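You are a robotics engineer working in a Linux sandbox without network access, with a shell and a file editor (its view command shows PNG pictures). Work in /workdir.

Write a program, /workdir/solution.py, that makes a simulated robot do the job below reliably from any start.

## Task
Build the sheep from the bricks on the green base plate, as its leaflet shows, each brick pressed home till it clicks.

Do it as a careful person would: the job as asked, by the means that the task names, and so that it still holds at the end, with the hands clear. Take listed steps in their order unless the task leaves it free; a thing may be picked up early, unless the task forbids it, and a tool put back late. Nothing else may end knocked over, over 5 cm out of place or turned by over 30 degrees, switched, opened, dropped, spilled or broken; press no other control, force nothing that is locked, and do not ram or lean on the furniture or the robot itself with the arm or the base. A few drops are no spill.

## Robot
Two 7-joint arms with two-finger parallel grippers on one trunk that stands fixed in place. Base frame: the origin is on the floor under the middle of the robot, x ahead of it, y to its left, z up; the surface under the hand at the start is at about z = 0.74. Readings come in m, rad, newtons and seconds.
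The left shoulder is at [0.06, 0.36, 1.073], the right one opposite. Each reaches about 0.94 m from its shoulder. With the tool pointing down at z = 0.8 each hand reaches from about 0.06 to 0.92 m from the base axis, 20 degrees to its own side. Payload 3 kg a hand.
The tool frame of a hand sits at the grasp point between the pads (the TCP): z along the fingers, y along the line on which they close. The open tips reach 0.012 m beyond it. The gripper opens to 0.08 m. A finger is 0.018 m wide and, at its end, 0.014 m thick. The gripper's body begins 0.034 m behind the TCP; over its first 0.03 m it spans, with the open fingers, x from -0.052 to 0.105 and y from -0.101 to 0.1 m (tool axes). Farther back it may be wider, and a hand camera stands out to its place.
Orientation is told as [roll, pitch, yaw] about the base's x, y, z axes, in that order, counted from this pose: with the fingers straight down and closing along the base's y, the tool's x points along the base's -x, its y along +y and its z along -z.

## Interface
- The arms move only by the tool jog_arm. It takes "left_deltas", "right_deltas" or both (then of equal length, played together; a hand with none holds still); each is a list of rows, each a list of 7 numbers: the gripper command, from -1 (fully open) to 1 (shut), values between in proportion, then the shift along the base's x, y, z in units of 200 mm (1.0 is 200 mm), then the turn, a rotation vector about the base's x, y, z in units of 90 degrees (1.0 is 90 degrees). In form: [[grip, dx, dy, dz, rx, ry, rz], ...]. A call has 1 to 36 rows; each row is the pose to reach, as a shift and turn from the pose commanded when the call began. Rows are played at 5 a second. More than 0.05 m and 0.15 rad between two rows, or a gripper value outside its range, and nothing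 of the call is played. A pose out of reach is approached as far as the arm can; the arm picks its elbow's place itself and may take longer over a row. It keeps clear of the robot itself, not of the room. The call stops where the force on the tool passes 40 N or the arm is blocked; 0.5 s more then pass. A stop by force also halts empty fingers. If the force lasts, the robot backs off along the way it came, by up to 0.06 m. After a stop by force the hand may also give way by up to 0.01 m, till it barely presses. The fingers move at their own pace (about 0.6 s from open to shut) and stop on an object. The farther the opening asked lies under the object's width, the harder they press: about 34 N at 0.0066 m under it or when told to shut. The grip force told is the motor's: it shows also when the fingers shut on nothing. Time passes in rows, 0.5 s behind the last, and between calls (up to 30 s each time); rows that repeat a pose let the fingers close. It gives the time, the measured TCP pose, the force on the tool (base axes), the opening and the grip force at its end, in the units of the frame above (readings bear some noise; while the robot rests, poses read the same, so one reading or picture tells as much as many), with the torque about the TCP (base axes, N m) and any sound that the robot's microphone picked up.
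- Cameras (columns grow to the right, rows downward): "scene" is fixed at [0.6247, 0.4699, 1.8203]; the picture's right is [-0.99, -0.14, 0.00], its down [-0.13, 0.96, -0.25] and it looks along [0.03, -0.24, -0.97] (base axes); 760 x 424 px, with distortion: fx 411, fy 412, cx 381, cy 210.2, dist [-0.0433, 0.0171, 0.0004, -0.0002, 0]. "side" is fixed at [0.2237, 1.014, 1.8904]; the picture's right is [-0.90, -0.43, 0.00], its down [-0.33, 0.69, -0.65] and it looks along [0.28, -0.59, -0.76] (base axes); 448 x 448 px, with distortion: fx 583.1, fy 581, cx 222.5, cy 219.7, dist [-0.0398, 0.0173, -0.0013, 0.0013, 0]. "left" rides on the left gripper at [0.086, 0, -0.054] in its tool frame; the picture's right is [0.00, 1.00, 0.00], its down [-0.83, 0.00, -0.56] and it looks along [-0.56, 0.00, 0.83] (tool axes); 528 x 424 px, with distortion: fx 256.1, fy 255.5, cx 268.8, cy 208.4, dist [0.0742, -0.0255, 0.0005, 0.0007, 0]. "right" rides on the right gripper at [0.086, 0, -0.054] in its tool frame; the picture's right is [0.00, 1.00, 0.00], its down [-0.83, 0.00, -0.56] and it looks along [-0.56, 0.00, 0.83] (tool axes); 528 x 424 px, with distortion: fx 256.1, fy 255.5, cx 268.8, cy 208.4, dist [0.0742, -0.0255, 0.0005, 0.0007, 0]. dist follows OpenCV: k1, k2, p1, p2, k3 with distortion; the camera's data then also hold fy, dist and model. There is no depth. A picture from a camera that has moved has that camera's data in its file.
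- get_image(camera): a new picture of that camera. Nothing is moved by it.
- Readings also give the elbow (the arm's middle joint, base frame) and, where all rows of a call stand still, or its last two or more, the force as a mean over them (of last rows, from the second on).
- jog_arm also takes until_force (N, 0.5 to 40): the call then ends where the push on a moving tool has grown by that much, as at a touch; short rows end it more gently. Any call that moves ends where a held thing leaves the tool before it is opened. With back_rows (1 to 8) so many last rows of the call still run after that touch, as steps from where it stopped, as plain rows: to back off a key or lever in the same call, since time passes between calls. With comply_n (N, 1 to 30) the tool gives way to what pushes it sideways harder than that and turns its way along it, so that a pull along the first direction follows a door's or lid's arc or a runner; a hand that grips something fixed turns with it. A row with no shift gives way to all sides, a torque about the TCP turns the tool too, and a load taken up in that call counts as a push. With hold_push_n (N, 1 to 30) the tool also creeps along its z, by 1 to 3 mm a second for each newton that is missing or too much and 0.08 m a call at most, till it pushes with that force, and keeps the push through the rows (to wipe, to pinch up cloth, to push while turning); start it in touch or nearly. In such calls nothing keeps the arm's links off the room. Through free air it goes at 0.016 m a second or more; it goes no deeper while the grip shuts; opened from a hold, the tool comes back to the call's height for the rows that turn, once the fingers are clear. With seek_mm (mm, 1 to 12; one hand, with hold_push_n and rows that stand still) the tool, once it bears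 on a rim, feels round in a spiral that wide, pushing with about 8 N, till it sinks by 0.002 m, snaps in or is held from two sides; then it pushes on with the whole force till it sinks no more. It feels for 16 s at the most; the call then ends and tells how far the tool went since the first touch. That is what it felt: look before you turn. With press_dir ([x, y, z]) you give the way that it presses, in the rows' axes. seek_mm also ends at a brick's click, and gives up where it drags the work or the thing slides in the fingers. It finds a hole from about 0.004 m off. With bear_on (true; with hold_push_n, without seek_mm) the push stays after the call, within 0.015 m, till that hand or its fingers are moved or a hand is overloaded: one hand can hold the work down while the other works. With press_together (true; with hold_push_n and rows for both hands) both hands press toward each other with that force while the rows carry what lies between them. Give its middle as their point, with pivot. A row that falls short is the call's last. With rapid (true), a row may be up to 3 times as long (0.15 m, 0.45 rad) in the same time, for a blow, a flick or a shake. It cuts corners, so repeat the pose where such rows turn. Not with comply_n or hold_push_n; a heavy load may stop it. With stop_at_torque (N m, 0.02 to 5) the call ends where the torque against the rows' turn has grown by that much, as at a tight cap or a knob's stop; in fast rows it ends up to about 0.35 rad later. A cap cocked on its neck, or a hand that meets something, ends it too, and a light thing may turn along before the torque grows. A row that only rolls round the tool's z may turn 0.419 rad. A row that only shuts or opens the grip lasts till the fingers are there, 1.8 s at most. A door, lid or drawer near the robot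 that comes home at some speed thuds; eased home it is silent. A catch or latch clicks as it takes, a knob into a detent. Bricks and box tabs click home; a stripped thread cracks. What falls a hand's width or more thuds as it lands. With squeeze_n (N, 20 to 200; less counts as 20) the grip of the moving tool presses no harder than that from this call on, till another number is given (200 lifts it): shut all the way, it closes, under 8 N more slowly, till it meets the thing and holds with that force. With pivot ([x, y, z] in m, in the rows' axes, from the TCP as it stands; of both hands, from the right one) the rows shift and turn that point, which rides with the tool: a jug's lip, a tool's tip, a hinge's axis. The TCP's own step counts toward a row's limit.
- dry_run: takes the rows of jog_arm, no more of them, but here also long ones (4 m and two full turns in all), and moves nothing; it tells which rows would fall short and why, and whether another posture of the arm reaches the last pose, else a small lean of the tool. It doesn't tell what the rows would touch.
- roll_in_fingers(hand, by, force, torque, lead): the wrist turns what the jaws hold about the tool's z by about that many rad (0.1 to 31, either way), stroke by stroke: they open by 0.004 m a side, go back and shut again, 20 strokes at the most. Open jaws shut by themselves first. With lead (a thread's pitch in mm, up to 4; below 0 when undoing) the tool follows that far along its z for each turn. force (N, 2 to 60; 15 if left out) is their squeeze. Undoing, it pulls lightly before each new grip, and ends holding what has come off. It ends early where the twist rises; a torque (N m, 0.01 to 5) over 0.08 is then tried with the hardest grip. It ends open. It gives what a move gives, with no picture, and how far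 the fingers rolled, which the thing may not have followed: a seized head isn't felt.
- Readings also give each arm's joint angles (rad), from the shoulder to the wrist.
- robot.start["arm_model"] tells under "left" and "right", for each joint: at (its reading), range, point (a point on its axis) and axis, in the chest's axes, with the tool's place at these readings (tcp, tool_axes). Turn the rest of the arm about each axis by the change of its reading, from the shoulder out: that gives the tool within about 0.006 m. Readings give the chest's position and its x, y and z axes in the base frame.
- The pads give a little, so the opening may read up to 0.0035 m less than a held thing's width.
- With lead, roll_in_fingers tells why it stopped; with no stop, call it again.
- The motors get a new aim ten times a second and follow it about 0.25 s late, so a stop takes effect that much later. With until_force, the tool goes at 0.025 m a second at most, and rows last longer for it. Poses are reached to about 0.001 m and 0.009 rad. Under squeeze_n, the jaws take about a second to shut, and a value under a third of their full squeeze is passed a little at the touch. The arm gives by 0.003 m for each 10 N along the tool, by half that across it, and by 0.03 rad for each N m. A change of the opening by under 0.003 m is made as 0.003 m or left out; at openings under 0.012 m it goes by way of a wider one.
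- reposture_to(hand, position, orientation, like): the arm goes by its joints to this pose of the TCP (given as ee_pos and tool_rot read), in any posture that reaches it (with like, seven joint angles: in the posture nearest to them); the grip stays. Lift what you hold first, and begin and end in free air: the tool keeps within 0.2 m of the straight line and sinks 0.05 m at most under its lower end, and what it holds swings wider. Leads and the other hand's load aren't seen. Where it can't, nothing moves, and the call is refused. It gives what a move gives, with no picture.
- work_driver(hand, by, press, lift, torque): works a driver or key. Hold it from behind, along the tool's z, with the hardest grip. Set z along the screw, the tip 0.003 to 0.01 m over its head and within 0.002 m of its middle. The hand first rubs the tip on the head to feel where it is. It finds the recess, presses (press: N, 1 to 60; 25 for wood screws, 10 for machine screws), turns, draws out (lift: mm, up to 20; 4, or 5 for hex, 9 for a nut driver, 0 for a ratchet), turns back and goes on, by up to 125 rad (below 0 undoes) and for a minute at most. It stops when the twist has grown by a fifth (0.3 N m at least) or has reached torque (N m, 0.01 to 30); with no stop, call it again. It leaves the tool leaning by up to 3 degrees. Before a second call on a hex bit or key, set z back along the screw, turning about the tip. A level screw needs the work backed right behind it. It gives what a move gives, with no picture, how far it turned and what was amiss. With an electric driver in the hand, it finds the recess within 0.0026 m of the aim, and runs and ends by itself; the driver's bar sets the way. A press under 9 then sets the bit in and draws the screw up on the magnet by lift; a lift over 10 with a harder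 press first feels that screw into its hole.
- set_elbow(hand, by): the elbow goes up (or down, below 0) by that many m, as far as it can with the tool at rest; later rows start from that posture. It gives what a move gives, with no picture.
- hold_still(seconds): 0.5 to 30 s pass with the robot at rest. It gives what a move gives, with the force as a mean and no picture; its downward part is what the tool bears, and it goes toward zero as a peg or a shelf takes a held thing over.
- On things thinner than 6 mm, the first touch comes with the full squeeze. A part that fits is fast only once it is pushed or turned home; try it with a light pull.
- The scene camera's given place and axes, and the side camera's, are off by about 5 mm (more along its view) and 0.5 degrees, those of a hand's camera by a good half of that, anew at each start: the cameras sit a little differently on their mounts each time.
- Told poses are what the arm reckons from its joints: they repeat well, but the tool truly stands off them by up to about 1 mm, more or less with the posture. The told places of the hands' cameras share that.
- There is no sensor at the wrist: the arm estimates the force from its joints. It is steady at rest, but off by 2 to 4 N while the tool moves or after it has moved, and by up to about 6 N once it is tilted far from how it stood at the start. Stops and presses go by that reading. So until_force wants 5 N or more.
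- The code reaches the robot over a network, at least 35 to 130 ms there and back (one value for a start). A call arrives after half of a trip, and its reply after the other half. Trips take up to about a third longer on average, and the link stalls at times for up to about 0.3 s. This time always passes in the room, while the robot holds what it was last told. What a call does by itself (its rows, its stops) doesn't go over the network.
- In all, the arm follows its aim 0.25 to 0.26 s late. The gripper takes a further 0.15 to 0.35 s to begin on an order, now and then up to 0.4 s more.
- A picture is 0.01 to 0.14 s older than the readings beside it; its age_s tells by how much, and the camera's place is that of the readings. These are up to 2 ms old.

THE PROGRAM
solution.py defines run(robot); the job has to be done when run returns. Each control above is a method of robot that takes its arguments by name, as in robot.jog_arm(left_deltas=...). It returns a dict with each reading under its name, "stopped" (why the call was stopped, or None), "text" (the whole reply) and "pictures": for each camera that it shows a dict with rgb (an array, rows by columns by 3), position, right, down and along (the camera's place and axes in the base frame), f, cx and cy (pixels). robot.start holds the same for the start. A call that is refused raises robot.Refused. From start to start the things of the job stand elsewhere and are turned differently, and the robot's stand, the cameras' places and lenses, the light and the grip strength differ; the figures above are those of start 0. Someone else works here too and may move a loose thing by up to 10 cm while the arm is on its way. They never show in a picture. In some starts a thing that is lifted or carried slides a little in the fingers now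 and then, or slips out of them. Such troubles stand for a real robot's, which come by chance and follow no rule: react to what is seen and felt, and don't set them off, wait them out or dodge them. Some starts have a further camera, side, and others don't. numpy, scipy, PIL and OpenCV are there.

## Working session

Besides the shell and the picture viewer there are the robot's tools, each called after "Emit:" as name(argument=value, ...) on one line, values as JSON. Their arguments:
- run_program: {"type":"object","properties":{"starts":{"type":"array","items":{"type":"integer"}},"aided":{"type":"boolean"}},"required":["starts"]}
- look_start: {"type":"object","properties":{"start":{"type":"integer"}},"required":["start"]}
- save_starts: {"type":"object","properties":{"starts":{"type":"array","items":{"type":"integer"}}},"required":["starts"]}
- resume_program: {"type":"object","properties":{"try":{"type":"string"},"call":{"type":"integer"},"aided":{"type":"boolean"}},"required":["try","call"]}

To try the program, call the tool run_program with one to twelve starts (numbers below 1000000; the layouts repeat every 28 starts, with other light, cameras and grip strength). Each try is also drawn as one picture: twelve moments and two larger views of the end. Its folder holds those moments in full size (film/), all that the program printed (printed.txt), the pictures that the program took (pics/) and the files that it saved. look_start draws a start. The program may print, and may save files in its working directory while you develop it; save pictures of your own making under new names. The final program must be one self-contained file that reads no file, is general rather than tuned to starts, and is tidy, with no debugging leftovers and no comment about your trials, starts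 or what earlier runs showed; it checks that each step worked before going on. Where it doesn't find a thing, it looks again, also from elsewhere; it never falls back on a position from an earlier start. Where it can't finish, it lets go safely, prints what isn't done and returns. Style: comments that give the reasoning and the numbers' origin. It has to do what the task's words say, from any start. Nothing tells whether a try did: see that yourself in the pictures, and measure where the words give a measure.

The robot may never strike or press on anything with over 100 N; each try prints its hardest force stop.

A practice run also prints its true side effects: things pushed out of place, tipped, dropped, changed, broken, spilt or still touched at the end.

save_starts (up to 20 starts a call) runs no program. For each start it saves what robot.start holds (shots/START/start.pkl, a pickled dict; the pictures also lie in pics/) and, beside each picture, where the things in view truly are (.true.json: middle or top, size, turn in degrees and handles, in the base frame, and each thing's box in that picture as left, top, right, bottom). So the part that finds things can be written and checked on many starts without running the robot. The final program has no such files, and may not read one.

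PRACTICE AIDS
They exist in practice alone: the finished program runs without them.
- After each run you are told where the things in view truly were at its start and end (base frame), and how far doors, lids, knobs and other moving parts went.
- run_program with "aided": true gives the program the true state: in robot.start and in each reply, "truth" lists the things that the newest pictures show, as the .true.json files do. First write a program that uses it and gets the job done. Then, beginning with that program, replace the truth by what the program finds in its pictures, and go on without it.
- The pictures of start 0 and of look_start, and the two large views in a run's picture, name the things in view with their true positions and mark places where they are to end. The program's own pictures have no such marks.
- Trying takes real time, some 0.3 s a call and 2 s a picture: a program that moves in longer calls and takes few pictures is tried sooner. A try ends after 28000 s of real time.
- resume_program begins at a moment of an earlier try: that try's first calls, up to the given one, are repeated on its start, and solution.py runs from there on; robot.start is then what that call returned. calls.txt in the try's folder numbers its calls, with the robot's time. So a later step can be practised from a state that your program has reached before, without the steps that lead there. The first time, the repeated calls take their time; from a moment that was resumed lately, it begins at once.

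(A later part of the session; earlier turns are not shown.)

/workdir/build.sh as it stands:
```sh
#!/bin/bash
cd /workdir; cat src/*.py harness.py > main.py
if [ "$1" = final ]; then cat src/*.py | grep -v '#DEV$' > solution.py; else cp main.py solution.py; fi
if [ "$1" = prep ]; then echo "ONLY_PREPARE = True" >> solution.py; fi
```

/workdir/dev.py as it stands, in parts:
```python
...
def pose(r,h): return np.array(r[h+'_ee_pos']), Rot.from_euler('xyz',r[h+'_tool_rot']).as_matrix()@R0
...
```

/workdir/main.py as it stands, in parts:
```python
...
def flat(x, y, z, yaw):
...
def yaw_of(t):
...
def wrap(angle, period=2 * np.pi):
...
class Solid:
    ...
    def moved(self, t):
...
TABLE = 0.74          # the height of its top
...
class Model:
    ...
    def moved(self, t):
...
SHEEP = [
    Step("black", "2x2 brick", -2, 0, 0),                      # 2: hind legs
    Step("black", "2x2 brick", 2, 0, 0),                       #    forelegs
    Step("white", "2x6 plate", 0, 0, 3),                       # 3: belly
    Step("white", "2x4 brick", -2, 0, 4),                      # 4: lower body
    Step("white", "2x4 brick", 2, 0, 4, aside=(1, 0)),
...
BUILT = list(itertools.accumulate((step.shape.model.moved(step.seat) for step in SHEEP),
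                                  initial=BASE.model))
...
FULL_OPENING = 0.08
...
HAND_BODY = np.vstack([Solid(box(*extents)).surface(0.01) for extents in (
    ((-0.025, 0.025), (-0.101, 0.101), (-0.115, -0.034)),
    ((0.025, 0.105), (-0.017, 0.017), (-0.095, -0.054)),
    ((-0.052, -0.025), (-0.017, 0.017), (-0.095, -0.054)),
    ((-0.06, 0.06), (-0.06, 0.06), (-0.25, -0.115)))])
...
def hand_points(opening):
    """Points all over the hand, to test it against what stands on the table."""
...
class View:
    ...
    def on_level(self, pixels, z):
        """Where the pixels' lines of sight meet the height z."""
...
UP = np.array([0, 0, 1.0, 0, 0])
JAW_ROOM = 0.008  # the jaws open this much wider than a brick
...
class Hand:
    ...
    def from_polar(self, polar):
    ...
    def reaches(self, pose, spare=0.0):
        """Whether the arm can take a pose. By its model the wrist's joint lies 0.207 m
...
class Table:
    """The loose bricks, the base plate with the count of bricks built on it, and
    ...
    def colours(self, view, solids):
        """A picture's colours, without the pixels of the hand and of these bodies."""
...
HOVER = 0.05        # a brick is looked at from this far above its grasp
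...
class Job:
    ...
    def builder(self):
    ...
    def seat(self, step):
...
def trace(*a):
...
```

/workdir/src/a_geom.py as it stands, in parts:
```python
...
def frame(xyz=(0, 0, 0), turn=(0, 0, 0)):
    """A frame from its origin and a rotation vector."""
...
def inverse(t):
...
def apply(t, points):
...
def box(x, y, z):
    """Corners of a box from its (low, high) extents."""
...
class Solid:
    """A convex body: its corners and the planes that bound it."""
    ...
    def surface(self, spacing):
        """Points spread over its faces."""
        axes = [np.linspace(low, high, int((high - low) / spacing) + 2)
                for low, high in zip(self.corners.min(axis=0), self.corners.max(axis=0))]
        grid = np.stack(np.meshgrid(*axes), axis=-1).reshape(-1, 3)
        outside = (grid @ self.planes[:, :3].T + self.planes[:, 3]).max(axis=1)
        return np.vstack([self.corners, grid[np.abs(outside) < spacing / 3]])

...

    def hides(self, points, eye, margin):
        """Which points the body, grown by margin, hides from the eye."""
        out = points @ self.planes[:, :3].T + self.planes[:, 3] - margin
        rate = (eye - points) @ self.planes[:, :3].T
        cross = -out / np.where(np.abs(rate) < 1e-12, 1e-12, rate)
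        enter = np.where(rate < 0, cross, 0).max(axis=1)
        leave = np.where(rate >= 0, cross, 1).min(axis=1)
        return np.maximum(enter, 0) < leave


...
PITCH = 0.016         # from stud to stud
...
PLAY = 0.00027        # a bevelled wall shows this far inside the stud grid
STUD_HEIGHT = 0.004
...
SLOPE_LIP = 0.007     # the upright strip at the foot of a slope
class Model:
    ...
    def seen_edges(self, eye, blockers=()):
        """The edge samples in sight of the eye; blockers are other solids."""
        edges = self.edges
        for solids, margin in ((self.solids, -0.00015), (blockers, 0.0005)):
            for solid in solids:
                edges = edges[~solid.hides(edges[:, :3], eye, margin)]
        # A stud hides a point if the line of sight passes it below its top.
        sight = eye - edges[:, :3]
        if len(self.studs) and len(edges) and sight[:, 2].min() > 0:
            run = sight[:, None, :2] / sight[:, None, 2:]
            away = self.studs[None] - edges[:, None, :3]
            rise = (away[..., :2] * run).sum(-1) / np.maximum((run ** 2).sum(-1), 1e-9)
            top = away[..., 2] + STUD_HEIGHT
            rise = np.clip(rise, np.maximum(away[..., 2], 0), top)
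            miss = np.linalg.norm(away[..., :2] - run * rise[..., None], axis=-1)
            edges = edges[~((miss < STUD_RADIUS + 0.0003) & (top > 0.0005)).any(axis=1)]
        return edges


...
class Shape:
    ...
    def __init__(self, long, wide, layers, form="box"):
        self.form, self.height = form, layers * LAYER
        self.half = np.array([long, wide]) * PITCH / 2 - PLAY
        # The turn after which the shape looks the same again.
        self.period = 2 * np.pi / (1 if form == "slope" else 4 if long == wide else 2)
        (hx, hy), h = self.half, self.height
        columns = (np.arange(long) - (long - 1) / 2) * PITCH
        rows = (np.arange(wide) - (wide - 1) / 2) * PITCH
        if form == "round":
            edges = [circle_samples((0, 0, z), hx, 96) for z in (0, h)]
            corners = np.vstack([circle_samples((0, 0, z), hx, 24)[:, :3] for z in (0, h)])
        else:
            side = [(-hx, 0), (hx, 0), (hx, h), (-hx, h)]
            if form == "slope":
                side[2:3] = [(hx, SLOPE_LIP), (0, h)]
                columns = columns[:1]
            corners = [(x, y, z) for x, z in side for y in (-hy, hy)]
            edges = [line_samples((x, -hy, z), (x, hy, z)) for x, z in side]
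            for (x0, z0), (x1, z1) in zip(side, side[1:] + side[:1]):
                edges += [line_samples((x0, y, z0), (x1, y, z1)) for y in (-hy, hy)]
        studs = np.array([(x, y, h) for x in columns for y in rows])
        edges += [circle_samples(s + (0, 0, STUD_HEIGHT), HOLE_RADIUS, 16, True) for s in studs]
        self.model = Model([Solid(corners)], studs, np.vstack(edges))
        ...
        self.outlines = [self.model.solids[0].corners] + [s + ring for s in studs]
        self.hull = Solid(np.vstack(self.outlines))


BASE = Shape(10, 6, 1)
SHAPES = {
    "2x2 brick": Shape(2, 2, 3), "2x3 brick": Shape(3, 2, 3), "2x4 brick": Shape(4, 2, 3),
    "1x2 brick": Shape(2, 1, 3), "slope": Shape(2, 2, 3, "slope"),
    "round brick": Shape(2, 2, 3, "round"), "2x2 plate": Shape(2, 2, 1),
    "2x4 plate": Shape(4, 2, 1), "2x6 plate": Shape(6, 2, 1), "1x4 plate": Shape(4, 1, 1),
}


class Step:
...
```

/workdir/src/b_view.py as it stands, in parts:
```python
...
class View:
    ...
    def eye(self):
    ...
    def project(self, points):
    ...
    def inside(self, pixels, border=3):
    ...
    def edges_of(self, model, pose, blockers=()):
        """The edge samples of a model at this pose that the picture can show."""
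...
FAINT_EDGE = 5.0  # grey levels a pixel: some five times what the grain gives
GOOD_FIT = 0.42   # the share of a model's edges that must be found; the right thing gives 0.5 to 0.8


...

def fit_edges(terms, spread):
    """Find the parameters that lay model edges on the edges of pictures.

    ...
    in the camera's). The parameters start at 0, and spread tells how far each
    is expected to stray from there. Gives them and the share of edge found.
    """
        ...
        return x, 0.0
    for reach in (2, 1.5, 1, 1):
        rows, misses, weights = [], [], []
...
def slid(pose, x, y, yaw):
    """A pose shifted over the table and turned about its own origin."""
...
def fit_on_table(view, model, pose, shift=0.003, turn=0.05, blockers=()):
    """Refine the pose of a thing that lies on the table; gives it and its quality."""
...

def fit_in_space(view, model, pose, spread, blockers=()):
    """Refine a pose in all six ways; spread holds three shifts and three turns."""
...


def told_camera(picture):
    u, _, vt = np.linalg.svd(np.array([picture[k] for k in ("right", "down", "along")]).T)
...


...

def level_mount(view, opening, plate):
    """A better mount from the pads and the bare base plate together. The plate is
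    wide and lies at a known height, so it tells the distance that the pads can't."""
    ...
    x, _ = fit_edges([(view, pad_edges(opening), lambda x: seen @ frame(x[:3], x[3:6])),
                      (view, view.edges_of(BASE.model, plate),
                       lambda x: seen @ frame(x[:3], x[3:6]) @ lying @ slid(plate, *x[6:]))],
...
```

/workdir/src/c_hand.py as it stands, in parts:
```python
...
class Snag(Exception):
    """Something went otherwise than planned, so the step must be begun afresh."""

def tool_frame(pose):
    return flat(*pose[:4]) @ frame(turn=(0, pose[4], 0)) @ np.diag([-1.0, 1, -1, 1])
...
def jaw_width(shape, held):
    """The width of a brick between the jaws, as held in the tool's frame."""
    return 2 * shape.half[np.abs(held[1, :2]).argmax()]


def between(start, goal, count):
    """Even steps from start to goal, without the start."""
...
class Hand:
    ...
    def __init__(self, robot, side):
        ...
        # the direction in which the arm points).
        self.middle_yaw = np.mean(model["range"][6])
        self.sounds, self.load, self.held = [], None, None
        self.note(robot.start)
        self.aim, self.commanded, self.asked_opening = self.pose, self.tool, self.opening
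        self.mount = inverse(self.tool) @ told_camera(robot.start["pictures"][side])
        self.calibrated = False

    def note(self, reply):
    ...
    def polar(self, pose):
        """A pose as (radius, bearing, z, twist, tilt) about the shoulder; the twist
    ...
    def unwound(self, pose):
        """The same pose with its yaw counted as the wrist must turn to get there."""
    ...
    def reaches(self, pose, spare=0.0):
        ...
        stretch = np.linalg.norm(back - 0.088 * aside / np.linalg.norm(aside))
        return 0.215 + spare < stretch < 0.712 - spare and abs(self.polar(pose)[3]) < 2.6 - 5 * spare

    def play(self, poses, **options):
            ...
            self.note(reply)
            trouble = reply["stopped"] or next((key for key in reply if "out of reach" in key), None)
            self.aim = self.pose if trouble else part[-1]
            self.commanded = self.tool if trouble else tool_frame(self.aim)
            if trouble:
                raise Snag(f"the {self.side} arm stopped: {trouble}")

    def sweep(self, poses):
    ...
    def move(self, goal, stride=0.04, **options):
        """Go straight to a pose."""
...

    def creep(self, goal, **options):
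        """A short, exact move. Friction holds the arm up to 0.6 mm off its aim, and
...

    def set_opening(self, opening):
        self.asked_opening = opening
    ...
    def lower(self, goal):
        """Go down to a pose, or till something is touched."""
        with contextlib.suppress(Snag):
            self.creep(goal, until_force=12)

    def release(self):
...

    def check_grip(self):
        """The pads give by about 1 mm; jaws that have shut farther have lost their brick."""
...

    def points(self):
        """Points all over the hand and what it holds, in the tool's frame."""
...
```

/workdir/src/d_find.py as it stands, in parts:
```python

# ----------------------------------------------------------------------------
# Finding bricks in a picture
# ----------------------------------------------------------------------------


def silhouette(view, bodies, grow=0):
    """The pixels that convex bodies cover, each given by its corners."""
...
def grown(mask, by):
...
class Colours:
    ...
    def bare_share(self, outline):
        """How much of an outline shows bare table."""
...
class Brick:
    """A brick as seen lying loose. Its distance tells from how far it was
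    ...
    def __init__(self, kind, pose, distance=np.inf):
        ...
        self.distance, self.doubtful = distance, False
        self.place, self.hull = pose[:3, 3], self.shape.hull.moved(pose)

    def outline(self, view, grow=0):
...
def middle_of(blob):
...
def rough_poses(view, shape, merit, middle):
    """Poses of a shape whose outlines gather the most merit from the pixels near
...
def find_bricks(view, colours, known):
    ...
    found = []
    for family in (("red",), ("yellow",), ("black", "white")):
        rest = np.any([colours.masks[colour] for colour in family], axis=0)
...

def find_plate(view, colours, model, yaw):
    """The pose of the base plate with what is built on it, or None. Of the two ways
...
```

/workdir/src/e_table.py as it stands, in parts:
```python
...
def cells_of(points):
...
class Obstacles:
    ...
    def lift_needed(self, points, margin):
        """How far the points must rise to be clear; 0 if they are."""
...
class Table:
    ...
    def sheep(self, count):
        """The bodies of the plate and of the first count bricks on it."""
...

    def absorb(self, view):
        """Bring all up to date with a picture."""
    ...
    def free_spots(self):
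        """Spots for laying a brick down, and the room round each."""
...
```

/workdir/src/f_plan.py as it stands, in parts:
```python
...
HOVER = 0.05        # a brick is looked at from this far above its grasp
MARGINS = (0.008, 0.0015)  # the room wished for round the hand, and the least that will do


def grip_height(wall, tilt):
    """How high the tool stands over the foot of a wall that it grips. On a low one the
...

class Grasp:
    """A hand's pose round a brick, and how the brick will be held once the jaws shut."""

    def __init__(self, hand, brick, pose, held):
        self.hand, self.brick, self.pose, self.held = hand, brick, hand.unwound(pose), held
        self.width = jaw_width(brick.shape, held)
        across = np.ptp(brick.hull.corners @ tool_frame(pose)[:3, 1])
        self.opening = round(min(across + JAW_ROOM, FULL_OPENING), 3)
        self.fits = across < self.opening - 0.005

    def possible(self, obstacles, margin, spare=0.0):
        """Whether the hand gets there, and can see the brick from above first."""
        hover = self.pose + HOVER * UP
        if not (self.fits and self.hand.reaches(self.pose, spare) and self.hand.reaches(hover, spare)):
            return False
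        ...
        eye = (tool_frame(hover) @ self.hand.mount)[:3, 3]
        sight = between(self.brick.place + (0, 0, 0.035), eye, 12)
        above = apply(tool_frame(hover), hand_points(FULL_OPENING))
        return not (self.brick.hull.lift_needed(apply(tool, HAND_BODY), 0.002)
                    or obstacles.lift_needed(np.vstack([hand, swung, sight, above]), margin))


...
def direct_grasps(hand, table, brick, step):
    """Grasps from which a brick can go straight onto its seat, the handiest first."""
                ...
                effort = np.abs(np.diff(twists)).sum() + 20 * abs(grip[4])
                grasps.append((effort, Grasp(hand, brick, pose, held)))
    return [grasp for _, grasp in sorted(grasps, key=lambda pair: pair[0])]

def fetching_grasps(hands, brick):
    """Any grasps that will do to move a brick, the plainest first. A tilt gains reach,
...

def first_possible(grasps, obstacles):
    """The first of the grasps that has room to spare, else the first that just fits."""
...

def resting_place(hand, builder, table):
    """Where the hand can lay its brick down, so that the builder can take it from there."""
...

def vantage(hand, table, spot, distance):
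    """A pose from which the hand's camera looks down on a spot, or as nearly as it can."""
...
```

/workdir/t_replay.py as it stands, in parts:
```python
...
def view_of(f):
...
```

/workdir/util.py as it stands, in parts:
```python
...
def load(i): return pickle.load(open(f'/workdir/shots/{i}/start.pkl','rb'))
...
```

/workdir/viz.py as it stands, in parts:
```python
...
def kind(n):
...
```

```bash
cd /workdir && cp -r src src_ctx4
python - <<'EOF'
import re
def sub(f,a,b,n=1):
    s=open(f).read(); assert s.count(a)>=1,(f,a); open(f,'w').write(s.replace(a,b) if n==0 else s.replace(a,b,n))
f='src/a_geom.py'
sub(f,'''    def hides(self, points, eye, margin):''','''    def heights_at(self, x, y):
        """Where a plumb line enters the body from below, and where it leaves it."""
        planes = self.planes[np.abs(self.planes[:, 2]) > 0.01]
        z = -planes @ (x, y, 0, 1) / planes[:, 2]
        return z[planes[:, 2] < 0].max(), z[planes[:, 2] > 0].min()

    def depth(self, points):
        """How deep each point lies inside the body; below 0 outside."""
        return -(points @ self.planes[:, :3].T + self.planes[:, 3]).max(axis=-1)

    def hides(self, points, eye, margin):''')
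sub(f,'''        outside = (grid @ self.planes[:, :3].T + self.planes[:, 3]).max(axis=1)
        return np.vstack([self.corners, grid[np.abs(outside) < spacing / 3]])''','''        return np.vstack([self.corners, grid[np.abs(self.depth(grid)) < spacing / 3]])''')
sub(f,'''        # A stud hides a point if the line of sight passes it below its top.
        sight = eye - edges[:, :3]
''','''        # A stud's hole shows only from above it.
        sight = eye - edges[:, :3]
        shown = (edges[:, 6] == 0) | (sight[:, 2] > 0.15 * np.linalg.norm(sight, axis=1))
        edges, sight = edges[shown], sight[shown]
        # A stud hides a point if the line of sight passes it below its top.
''')
sub(f,'''        self.half = np.array([long, wide]) * PITCH / 2 - PLAY
''','''        self.half = np.array([long, wide]) * PITCH / 2 - PLAY
        self.size = np.array([*2 * self.half, self.height + STUD_HEIGHT])
        self.middle = np.array([0, 0, self.size[2] / 2])
''')
sub(f,'''        self.hull = Solid(np.vstack(self.outlines))
''','''        self.hull = Solid(np.vstack(self.outlines))

    def between_walls(self, axis):
        """The part that lies between two opposite faces, where jaws can hold it. From
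        front to back, that is no more of a slope than the strip at its foot."""
        extents = [(-self.half[0], self.half[0]), (-self.half[1], self.half[1]), (0, self.height)]
        if self.form == "slope" and axis == 0:
            extents[2] = (0, SLOPE_LIP)
        if self.form == "slope" and axis == 2:
            extents[0] = (-self.half[0], 0)
        return Solid(box(*extents))
''')

f='src/b_view.py'
sub(f,'''def fit_edges(terms, spread):''','''def fit_edges(terms, spread, reaches=(2, 1.5, 1, 1)):''')
sub(f,'''    is expected to stray from there. Gives them and the share of edge found.''','''    is expected to stray from there. Each round seeks the edges within one of the
    reaches (pixels). Gives the parameters and the share of edge found.''')
sub(f,'''    for reach in (2, 1.5, 1, 1):''','''    for reach in reaches:''')
s=open(f).read()
a=s.index('def fit_in_space'); b=s.index('def told_camera')
s=s[:a]+'''def fit_in_space(views, model, pose, spread, blockers=(), **options):
    """Refine a pose in all six ways; spread holds three shifts and three turns."""
    x, quality = fit_edges([(view, view.edges_of(model, pose, blockers),
                             lambda x, seen=inverse(view.camera) @ pose: seen @ frame(x[:3], x[3:]))
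                            for view in views], spread, **options)
    return pose @ frame(x[:3], x[3:]), quality


'''+s[b:]
s=s.replace('''def level_mount(view, opening, plate):
    """A better mount from the pads and the bare base plate together. The plate is''','''def level_mount(view, opening, model, plate):
    """A better mount from the pads and the base plate together. The plate is''').replace('view.edges_of(BASE.model, plate)','view.edges_of(model, plate)')
open(f,'w').write(s)

f='src/c_hand.py'
sub(f,'''    return 2 * shape.half[np.abs(held[1, :2]).argmax()]
''','''    return shape.size[np.abs(held[1, :3]).argmax()]


def squared(shape, lying):
    """How a brick is held, in the tool's frame, once the jaws have shut on it as it
    lay: they turn it till its walls are flat on the pads, and centre it."""
    line = lying[1, :3]
    axis = np.abs(line).argmax()
    wall = lying[:3, :3] @ (line * ((1, 1, 0) if shape.form == "round" and axis < 2 else np.eye(3)[axis]))
    turn = np.cross(wall, (0, 1, 0))
    held = frame(turn=turn * np.arctan2(np.linalg.norm(turn), wall[1]) / max(np.linalg.norm(turn), 1e-9)) @ lying
    held[1, 3] -= apply(held, shape.middle)[1]
    return held
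''')
sub(f,'''        self.middle_yaw = np.mean(model["range"][6])
        self.sounds, self.load, self.held = [], None, None
''','''        self.middle_yaw = np.mean(model["range"][6]) * np.sign(model["axis"][6][2])
        self.sounds, self.load, self.held, self.unreached = [], None, None, []
''')
sub(f,'''        self.calibrated = False
''','''        self.calibrated = self.levelled = False
''')
sub(f,'''        return 0.215 + spare < stretch < 0.712 - spare and abs(self.polar(pose)[3]) < 2.6 - 5 * spare
''','''        _, bearing, _, twist, _ = self.polar(pose)
        return (0.215 + spare < stretch < 0.712 - spare and abs(twist) < 2.6 - 5 * spare
                # The wrist can't bend the fingers far back toward the shoulder.
                and axis[0] * np.cos(bearing) + axis[1] * np.sin(bearing) > -0.5
                and not any(is_near(self.unwound(pose), other, 0.02, 0.15) for other in self.unreached))
''')
sub(f,'''def between(start''','''def is_near(pose, other, shift, turn):
    return (np.abs(pose - other) < [shift] * 3 + [turn] * 2).all()


def between(start''')
sub(f,'''            trouble = reply["stopped"] or next((key for key in reply if "out of reach" in key), None)
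            self.aim = self.pose if trouble else part[-1]
            self.commanded = self.tool if trouble else tool_frame(self.aim)
            if trouble:
                raise Snag(f"the {self.side} arm stopped: {trouble}")
''','''            short = next((key for key in reply if "out of reach" in key), None)
            trouble = reply["stopped"] or short
            self.aim = self.pose if trouble else part[-1]
            self.commanded = self.tool if trouble else tool_frame(self.aim)
            # The pads give by about 1 mm; jaws that have shut farther have lost their brick.
            if self.load and ("left the tool" in str(trouble)
                              or self.opening < jaw_width(self.load.shape, self.held) - 0.004):
                step, self.load = self.load, None
                raise Lost(step, self.pose[:3])
            if trouble:
                raise (OutOfReach if short else Snag)(f"the {self.side} arm stopped: {trouble}")
''')
sub(f,'''def tool_frame(pose):''','''class OutOfReach(Snag):
    """The arm has fallen short of a pose."""


class Lost(Snag):
    """A brick has come to lie near a spot, in some unknown way."""

    def __init__(self, step, spot):
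        super().__init__(f"the {step.name} has fallen")
        self.step, self.spot = step, spot


def tool_frame(pose):''')
s=open(f).read()
a=s.index('    def creep'); b=s.index('    def set_opening'); s=s[:a]+s[b:]
a=s.index('    def check_grip'); b=s.index('    def points'); s=s[:a]+s[b:]
s=s.replace('''        with contextlib.suppress(Snag):
            self.creep(goal, until_force=12)
''','''        try:
            self.move(goal, 0.004, until_force=12)
        except Lost:
            raise
        except Snag:
            pass
''')
open(f,'w').write(s)
EOF
grep -n "def lower" -A10 src/c_hand.py
```

```text
168:    def lower(self, goal):
169-        """Go down to a pose, or till something is touched."""
170-        try:
171-            self.move(goal, 0.004, until_force=12)
172-        except Lost:
173-            raise
174-        except Snag:
175-            pass
176-
177-    def release(self):
178-        """Open the jaws just enough to come off the brick."""
```

```bash
cd /workdir && python - <<'EOF'
def sub(f,a,b,n=1):
    s=open(f).read(); assert s.count(a)>=1,(f,a); open(f,'w').write(s.replace(a,b) if n==0 else s.replace(a,b,n))
f='src/c_hand.py'
sub(f,'''        try:
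            self.move(goal, 0.004, until_force=12)
        except Lost:
            raise
        except Snag:
            pass
''','''        with contextlib.suppress(Stopped):
            self.move(goal, 0.004, until_force=12)
''')
sub(f,'''class OutOfReach(Snag):''','''class Stopped(Snag):
    """The hand has met something."""


class OutOfReach(Snag):''')
sub(f,'OutOfReach if short else Snag','OutOfReach if short else Stopped')
f='src/d_find.py'
s=open(f).read()
a=s.index('def find_plate')
s=s[:a]+'''def fit_plate(view, colours, model, pose, shift=0.006, turn=0.05):
    """Refine the pose of the base plate with what is built on it; None if it isn't there.
    Its studs also match a row off, so its outline must fit the green as well."""
    pose, quality = fit_on_table(view, model, pose, shift, turn, view.carried)
    outline = silhouette(view, [apply(pose, BASE.hull.corners)])
    shown = outline & ~colours.hidden & ~silhouette(view, [apply(pose, s.corners) for s in model.solids[1:]], 3)
    green = colours.masks["green"]
    within, beside = (green & shown).sum(), (green & grown(outline, 16) & ~grown(outline, 3)).sum()
    fit_plate.stats = (round(quality, 2), round(colours.bare_share(shown), 3), round(within / max(shown.sum(), 1), 2), round(beside / max(within, 1), 3))  #DEV
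    fits = colours.bare_share(shown) < 0.04 and within > 0.3 * shown.sum() and beside < 0.02 * within
    return pose if fits and quality > POOR_FIT else None


def find_plate(view, colours, model, yaw):
    """The pose of the base plate with what is built on it, or None. Of the two ways
    round that it can be taken, the one nearer to the given yaw is."""
    green = grown(grown(colours.masks["green"], -2), 2)
    merit = (green - 1.0 * colours.table - 0.05).astype(np.float32)
    count, labels = cv2.connectedComponents(grown(green, 12).astype(np.uint8))
    for blob in sorted((green & (labels == k) for k in range(1, count)), key=np.sum, reverse=True):
        for _, pose in rough_poses(view, BASE, merit, middle_of(blob)) if blob.sum() > 800 else ():
            pose = slid(pose, 0, 0, yaw + wrap(yaw_of(pose) - yaw, np.pi) - yaw_of(pose))
            pose = fit_plate(view, colours, model, pose, turn=0.1)
            if pose is not None and view.inside(view.project(apply(pose, BASE.hull.corners))).all():
                return pose
    return None
'''
open(f,'w').write(s)
sub('src/b_view.py','''GOOD_FIT = 0.42   # the share of a model's edges that must be found; the right thing gives 0.5 to 0.8
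''','''# The share of a model's edges that is found. The right thing gives 0.5 to 0.8, and down
# to 0.3 where it is black on black or white on white; a wrong place gives about 0.2.
GOOD_FIT, POOR_FIT = 0.42, 0.27
''')
EOF
./build.sh; cat > t_plate.py <<'EOF'
from t_replay import *
import re
rng=np.random.default_rng(0); pos=[];neg=[]
for f in sorted(glob.glob('runs/016_start*/log.txt')):
    run=f[:-8]
    for l in open(f):
        m=re.match(r'\[\d+ v(\d+)\] (sight|confirm|SNAG the base)',l)
        if not m or (m[2][0]!='S' and rng.random()>0.5): continue
        v,d=view_of(f'{run}/v{int(m[1]):03d}.pkl')
        if d['load'] is not None: v.carried=[SHEEP[d['load']].shape.hull.moved(d['tool']@d['held'])]
        t=Table(); t.plate=d['plate']; t.built=d['built']; c=t.colours(v,[])
        p=fit_plate(v,c,BUILT[t.built],t.plate); st=fit_plate.stats
        if p is None or m[2][0]=='S':
            x=[x for x in d['truth'] if 'base' in x['name']]; print(run[5:],m[1],m[2],t.built,p is not None,*st,'moved',np.round(x[0]['centre'][:2]-t.plate[:2,3],3) if x else None)
        if p is None: continue
        pos.append(st)
        sh=[(.016,0),(-.016,0),(0,.016),(0,-.016),tuple(rng.uniform(-.04,.04,2))][rng.integers(5)]
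        q=fit_plate(v,c,BUILT[t.built],p@frame((*sh,0))); 
        if q is not None and np.linalg.norm(q[:3,3]-p[:3,3])>0.002: print('FALSE',run[5:],m[1],t.built,np.round(sh,3),*fit_plate.stats)
        neg.append(fit_plate.stats)
print(len(pos)); print(np.percentile(pos,[0,2,50,98,100],axis=0)); print(np.percentile(neg,[0,2,50,98,100],axis=0))
EOF
python t_plate.py
```

```text
FALSE 016_start0 74 9 [0.016 0.   ] 0.46 0.038 0.8 0.0
FALSE 016_start0 83 11 [0.016 0.   ] 0.39 0.037 0.75 0.0
FALSE 016_start0 85 12 [ 0.021 -0.   ] 0.41 0.04 0.77 0.0
FALSE 016_start10 25 1 [0.016 0.   ] 0.5 0.005 0.83 0.0
FALSE 016_start4 65 7 [0.016 0.   ] 0.47 0.039 0.84 0.0
FALSE 016_start4 108 12 [0.016 0.   ] 0.32 0.037 0.75 0.003
016_start4 130 SNAG the base 14 True 0.37 0.003 0.93 0.0 moved [-0.001 -0.   ]
016_start4 137 SNAG the base 14 True 0.37 0.004 0.93 0.0 moved [-0.001 -0.001]
016_start4 144 SNAG the base 14 True 0.38 0.004 0.93 0.0 moved [-0.001 -0.001]
016_start4 151 SNAG the base 14 True 0.35 0.002 0.94 0.0 moved [-0.001 -0.001]
FALSE 016_start5 81 11 [0.016 0.   ] 0.47 0.038 0.81 0.0
FALSE 016_start5 94 13 [0.016 0.   ] 0.51 0.034 0.74 0.0
FALSE 016_start6 37 3 [0.016 0.   ] 0.58 0.0 0.96 0.0
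016_start8 25 SNAG the base 0 True 0.41 0.0 0.98 0.0 moved [-0.  0.]
016_start8 38 SNAG the base 1 True 0.41 0.0 0.98 0.0 moved [0.    0.001]
FALSE 016_start8 38 1 [-0.016  0.   ] 0.37 0.0 0.88 0.0
016_start8 133 SNAG the base 14 True 0.35 0.004 0.92 0.0 moved [-0. -0.]
016_start8 140 SNAG the base 14 True 0.37 0.006 0.92 0.0 moved [ 0.001 -0.   ]
016_start8 147 SNAG the base 14 True 0.36 0.004 0.92 0.0 moved [ 0.001 -0.001]
016_start9 24 SNAG the base 0 False 0.22 0.316 0.07 0.345 moved [-0.023  0.093]
190
[[0.35   0.     0.82   0.    ]
 [0.37   0.     0.8478 0.    ]
 [0.59   0.001  0.94   0.    ]
 [0.77   0.0134 0.98   0.    ]
 [0.79   0.023  0.98   0.    ]]
[[  0.08     0.       0.       0.    ]
 [  0.1078   0.       0.0856   0.    ]
 [  0.27     0.2015   0.64     0.154 ]
 [  0.6344   0.5603   0.97     2.9154]
 [  0.73     0.728    0.97   880.    ]]
```

```bash
cd /workdir && python - <<'EOF'
def sub(f,a,b,n=1):
    s=open(f).read(); assert s.count(a)>=1,(f,a); open(f,'w').write(s.replace(a,b) if n==0 else s.replace(a,b,n))
f='src/d_find.py'
sub(f,'colours.bare_share(shown) < 0.04 and within > 0.3 *','colours.bare_share(shown) < 0.03 and within > 0.5 *')
sub(f,'''        self.place, self.hull = pose[:3, 3], self.shape.hull.moved(pose)
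''','''        self.place, self.hull = apply(pose, self.shape.middle), self.shape.hull.moved(pose)
        # A stray is one that doesn't stand on the table, studs up.
        self.stray = pose[2, 2] < 0.995 or pose[2, 3] > TABLE + 0.004
''')
f='src/e_table.py'
sub(f,'''    def absorb(self, view):''','''    def track_plate(self, view):
        """Follow the plate's small shifts in a picture, which needn't show all of it."""
        plate = fit_plate(view, self.colours(view, []), BUILT[self.built], self.plate)
        trace('plate', *fit_plate.stats)  #DEV
        if plate is None:
            raise Snag("the base plate isn't where it was")
        self.plate, self.heading = plate, yaw_of(plate)

    def absorb(self, view):''')
f='src/f_plan.py'
s=open(f).read()
a=s.index('class Grasp:'); b=s.index('    def possible')
s=s[:a]+'''class Grasp:
    """A hand's pose round a brick, and how the brick will be held once the jaws shut.
    A brick that looks the same when turned can be counted as lying turned so."""

    def __init__(self, hand, brick, pose, turn=0.0):
        self.hand, self.brick, self.pose = hand, brick, hand.unwound(pose)
        self.lying = brick.pose @ flat(0, 0, 0, turn)
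        self.held = squared(brick.shape, inverse(tool_frame(pose)) @ self.lying)
        self.width = jaw_width(brick.shape, self.held)
        across = 2 * np.abs((brick.hull.corners - pose[:3]) @ tool_frame(pose)[:3, 1]).max()
        self.opening = round(min(across + JAW_ROOM, FULL_OPENING), 3)
        self.fits = across < self.opening - 0.005

'''+s[b:]
s=s.replace('''        sight = between(self.brick.place + (0, 0, 0.035), eye, 12)
        above = apply(tool_frame(hover), hand_points(FULL_OPENING))
        return not (self.brick.hull.lift_needed(apply(tool, HAND_BODY), 0.002)
                    or obstacles.lift_needed(np.vstack([hand, swung, sight, above]), margin))
''','''        sight = between(self.brick.place + (0, 0, 0.025), eye, 12)
        above = apply(tool_frame(hover), hand_points(FULL_OPENING))
        # A stray may touch things already, and was seen well from several sides.
        needed = [hand, above] if self.brick.stray else [hand, above, swung, sight]
        return not (self.brick.hull.lift_needed(apply(tool, HAND_BODY), 0.002)
                    or obstacles.lift_needed(np.vstack(needed), margin))
''')
s=s.replace('''grasps.append((effort, Grasp(hand, brick, pose, held)))''','''grasps.append((effort, Grasp(hand, brick, pose, turn)))''')
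a=s.index('def fetching_grasps'); b=s.index('def first_possible')
s=s[:a]+'''def righting_tilt(held):
    """The hand's tilt at which a held brick has its studs up. One held by its studs
    can't be righted, only toppled, which any strong tilt does."""
    if abs(held[1, 2]) > 0.5:
        return np.pi / 2
    return wrap(np.arctan2(held[0, 2], -held[2, 2]) - 0.5) + 0.5


def jaw_lines(brick):
    """The ways that level jaws can meet two opposite faces of a brick: the hand's
    yaw, the brick's axis between the pads, and how far the faces are from upright."""
    round_one = brick.shape.form == "round"
    normals = [(1 if round_one else round(np.sin(turn)), (np.cos(turn), np.sin(turn), 0))
               for turn in np.radians(np.arange(0, 180, 15 if round_one else 90))]
    for axis, normal in normals + [(2, (0, 0, 1))]:
        x, y, z = brick.pose[:3, :3] @ normal
        if abs(z) < 0.65:
            yield from ((np.arctan2(-x, y) + half_turn, axis, abs(z)) for half_turn in (0, np.pi))


def fetching_grasps(hands, brick):
    """Any grasps that will do to move a brick, the plainest first. A tilt gains reach,
    and so do a grip on the near end and jaws set askew, in line with the arm. A brick
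    that has fallen over is taken with the hand leaning against the way it must turn."""
    grasps = []
    tilts = np.radians([0, 15, 25, 35, 45, 52] + [-15, -25] * brick.stray)
    askews = np.radians([0, 16, -16] + [8, -8, 25, -25] * (not brick.stray))
    for (yaw, axis, slant), along in itertools.product(jaw_lines(brick), (0, -1, 1)):
        body, ahead = brick.shape.between_walls(axis).moved(brick.pose), np.array([np.cos(yaw), np.sin(yaw), 0])
        offset = np.ptp(body.corners @ ahead) / 2 - 0.012
        if along and offset < 0.005:
            continue
        x, y, _ = body.corners.mean(axis=0) + along * offset * ahead
        foot, top = body.heights_at(x, y)
        foot = max(foot, top - 0.03)
        for hand, tilt, askew, higher in itertools.product(hands, tilts, askews, [0] + [0.001, 0.005] * brick.stray):
            pose = np.array([x, y, foot + higher + grip_height(top - foot, tilt), yaw + askew, tilt])
            if higher < top - foot - 0.005 and hand.reaches(pose):
                grasp = Grasp(hand, brick, pose)
                righting = righting_tilt(grasp.held)
                effort = (abs(tilt) + 3 * abs(askew) + 2 * slant + 10 * abs(along) * offset + 50 * higher
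                          + 3 * abs(righting - np.clip(righting, *LAYING_TILTS)) + 3 * (axis == 2)
                          + 0.8 * (brick.shape.form == "slope" and axis == 0) + 0.2 * hands.index(hand)
                          + 0.05 * abs(hand.polar(pose)[3] - hand.polar(hand.pose)[3]))
                grasps.append((effort, grasp))
    return [grasp for _, grasp in sorted(grasps, key=lambda pair: pair[0])]


'''+s[b:]
a=s.index('def resting_place'); b=s.index('def vantage')
s=s[:a]+'''def laying_pose(hand, spot, yaw):
    """The hand's pose for letting its brick go over a spot, as low as both can get and
    with the brick as nearly upright; and the brick's pose then."""
    righting = righting_tilt(hand.held)
    tilt = np.clip(righting, *LAYING_TILTS)
    if righting > tilt + 0.5:
        # Too far over to fall upright: the hand leans on, though that lifts the brick.
        tilt = min(righting, np.radians(85))
    tool = tool_frame([0, 0, 0, yaw, tilt])
    brick = Brick(hand.load.kind, tool @ hand.held)
    lowest = min(brick.hull.corners[:, 2].min(), apply(tool, hand_points(FULL_OPENING))[:, 2].min() - 0.0008)
    pose = np.array([*(spot - brick.place)[:2], TABLE - lowest, yaw, tilt])
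    return pose, Brick(brick.kind, tool_frame(pose) @ hand.held)


def resting_place(hand, builder, table):
    """A spot and the hand's yaw for laying its brick down, if possible so that the
    builder can take it from there to its seat."""
    step, obstacles = hand.load, table.obstacles()
    later = table.obstacles(SHEEP.index(step))
    opened = hand_points(round(min(hand.opening + 2 * JAW_ROOM, FULL_OPENING), 3))
    spots, room = table.free_spots()
    # A brick that is let go leaning falls over and needs room for that.
    level_pose, laid = laying_pose(hand, spots[0], 0)
    room = room - np.linalg.norm(step.shape.half) - 0.02 * laid.stray
    effort = np.linalg.norm(spots - hand.pose[:3], axis=1) - 5 * np.minimum(room, 0.04)
    makeshift = None
    for spot in spots[[index for index in np.argsort(effort) if room[index] > 0.015]]:
        upright = builder.from_polar(builder.polar(np.array([*spot, 0, 0])) * (1, 1, 1, 0, 0))
        if not builder.reaches(upright + HOVER * UP, 0.02) and makeshift:
            continue
        yaws = hand.pose[3] + np.radians([0, 30, -30, 60, -60, 90, -90])
        if level_pose[4] > LAYING_TILTS[1]:
            # Leaning that far, the hand must point away from its shoulder.
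            yaws = [hand.polar(np.array([*spot, 0, 0]))[1] + np.pi]
        for yaw in yaws:
            pose, laid = laying_pose(hand, spot, yaw)
            if (hand.reaches(pose, 0.02) and hand.reaches(pose + HOVER * UP, 0.02)
                    and not obstacles.lift_needed(apply(tool_frame(pose + 0.0005 * UP), opened), MARGINS[0])):
                makeshift = makeshift or (spot, yaw)
                if laid.stray or any(grasp.possible(later, MARGINS[0], 0.02)
                                     for grasp in direct_grasps(builder, table, laid, step)):
                    return spot, yaw
    if not makeshift:
        raise Snag(f"there is no room to lay the {step.name} down")
    return makeshift


'''+s[b:]
a=s.index('def vantage')
s=s[:a]+'''def vantage(hand, table, spot, distance, yaws=None, tilt=np.radians(25)):
    """A pose from which the hand's camera looks down on a spot, or as nearly as it can."""
    obstacles, bearing = table.obstacles(), hand.polar(np.array([*spot, 0, 0]))[1]
    outward = np.array([np.cos(bearing), np.sin(bearing), 0])
    for short, farther, yaw in itertools.product(
            (0, 0.05, -0.05, 0.1, 0.15, 0.2, 0.3), (1, 1.3, 1.6), yaws or bearing + np.radians([0, -90, 90])):
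        pose = np.array([0, 0, 0, yaw, tilt])
        camera = tool_frame(pose) @ hand.mount
        pose[:3] = spot - short * outward - camera[:3, 3] - distance * farther * camera[:3, 2]
        if hand.reaches(pose, 0.015) and not obstacles.lift_needed(apply(tool_frame(pose), hand.points()), 0.02):
            return pose
    raise Snag("there is no place to look from")


def route(hand, table, goal):
    """Poses over everything from above the hand to above the goal. The arm draws in,
    swings round its shoulder and reaches out again, which keeps it within its range
    and off the cards at the back. Gives the way that stays lowest."""
    obstacles, points = table.obstacles(), hand.points()
    ends = np.array([hand.polar(hand.aim), hand.polar(goal)])
    inner, best = ends[ends[:, 0].argmin()], None
    # A brick is carried low, so that it can't fall far.
    level = ends[:, 2].min() if hand.load else ends[:, 2].max()
    for radius, tilt in [inner[[0, 4]], *((r, inner[4]) for r in (0.7, 0.6, 0.5) if r < inner[0]), (0.42, 0), (0.55, 0)]:
        corners = np.array([ends[0], *([radius, end[1], 0, end[3], tilt] for end in ends), ends[1]])
        corners[:, 2] = level
        way = [corners[0]]
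        for a, b in zip(corners, corners[1:]):
            r, bearing, _, twist, lean = np.abs(b - a)
            count = max(np.hypot(r, bearing * radius) / 0.04, np.hypot(bearing + twist, lean) / 0.12)
            way += list(between(a, b, count)) if count > 0.01 else []
        way = np.array([hand.from_polar(polar) for polar in way[:-1] + [corners[-1]]])
        needed = []
        for pose in way:
            placed = apply(tool_frame(pose), points)
            # 35 mm clear a loose brick, also one that hasn't been seen.
            needed.append(level + max(obstacles.lift_needed(placed, 0.012), TABLE + 0.035 - placed[:, 2].min()))
        needed[0], needed[-1] = max(needed[0], ends[0, 2]), max(needed[-1], ends[1, 2])
        # Each height is reached a row early and kept a row longer, by ramps that a row can climb.
        apart = np.abs(np.subtract.outer(*[range(len(way))] * 2))
        way[:, 2] = (needed - 0.028 * np.maximum(apart - 1, 0)).max(axis=1)
        if all(hand.reaches(pose, -0.005) for pose in way[1:-1]) and (not best or max(needed) < best[0] - 0.03):
            best = max(needed), way
            if best[0] < ends[:, 2].max() + 0.03:
                break
    if not best:
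        raise OutOfReach("there is no way to get there")
    return best[1]
'''
s=s.replace('''MARGINS = (0.008, 0.0015)  # the room wished for round the hand, and the least that will do
''','''MARGINS = (0.008, 0.0015)  # the room wished for round the hand, and the least that will do
LAYING_TILTS = np.radians([-25, 52])  # beyond these the hand's body meets the table before the tips
''')
open(f,'w').write(s)
EOF
cat > src/f_stray.py <<'EOF'


# ----------------------------------------------------------------------------
# Finding a brick that has fallen, however it lies
# ----------------------------------------------------------------------------


def evidence(view, table, colour):
    """A picture marked 1 where it shows a colour that nothing known accounts for,
    and -1 where it shows the table or the base plate."""
    colours = table.colours(view, [])
    family = next(family for family in FAMILIES if colour in family)
    known = [brick.hull for brick in table.bricks if brick.kind[0] in family]
    known += [solid for solid, step in zip(table.sheep(table.built)[1:], SHEEP) if step.kind[0] in family]
    own = np.any([colours.masks[each] for each in family], axis=0)
    own &= ~silhouette(view, [solid.corners for solid in known], 3)
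    pixels = np.argwhere(own)
    own[tuple(pixels.T)] = table.top[cells_of(view.on_level(pixels[:, ::-1], TABLE))] if len(pixels) else False
    return grown(grown(own, -1), 1).astype(np.float32) - (colours.table | colours.masks["green"])


def strange_spot(view, table, colour):
    """Where a picture shows the most of a colour that is unaccounted for, or None."""
    count, labels = cv2.connectedComponents((evidence(view, table, colour) > 0).astype(np.uint8))
    best, most = None, 0.0002  # a third of what the smallest brick shows, in square metres
    for blob in (labels == k for k in range(1, count)):
        spot = view.on_level(middle_of(blob), TABLE + 0.02)[0]
        area = blob.sum() * (np.linalg.norm(spot - view.eye) / view.focal[0]) ** 2
        if area > most:
            best, most = spot, area
    return best


def fallen_brick(views, table, kind, spot):
    return None
EOF
python - <<'EOF'
def sub(f,a,b,n=1):
    s=open(f).read(); assert s.count(a)>=1,(f,a); open(f,'w').write(s.replace(a,b) if n==0 else s.replace(a,b,n))
f='/workdir/src/d_find.py'
sub(f,'''    for family in (("red",), ("yellow",), ("black", "white")):''','''    for family in FAMILIES:''')
sub(f,'''def silhouette(view''','''# Colours that can't be told apart pixel by pixel go together.
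FAMILIES = (("red",), ("yellow",), ("black", "white"))


def silhouette(view''')
sub(f,'''# ----------------------------------------------------------------------------


# Colours''','''# ----------------------------------------------------------------------------

# Colours''')
EOF
```

```text
(no output)
```

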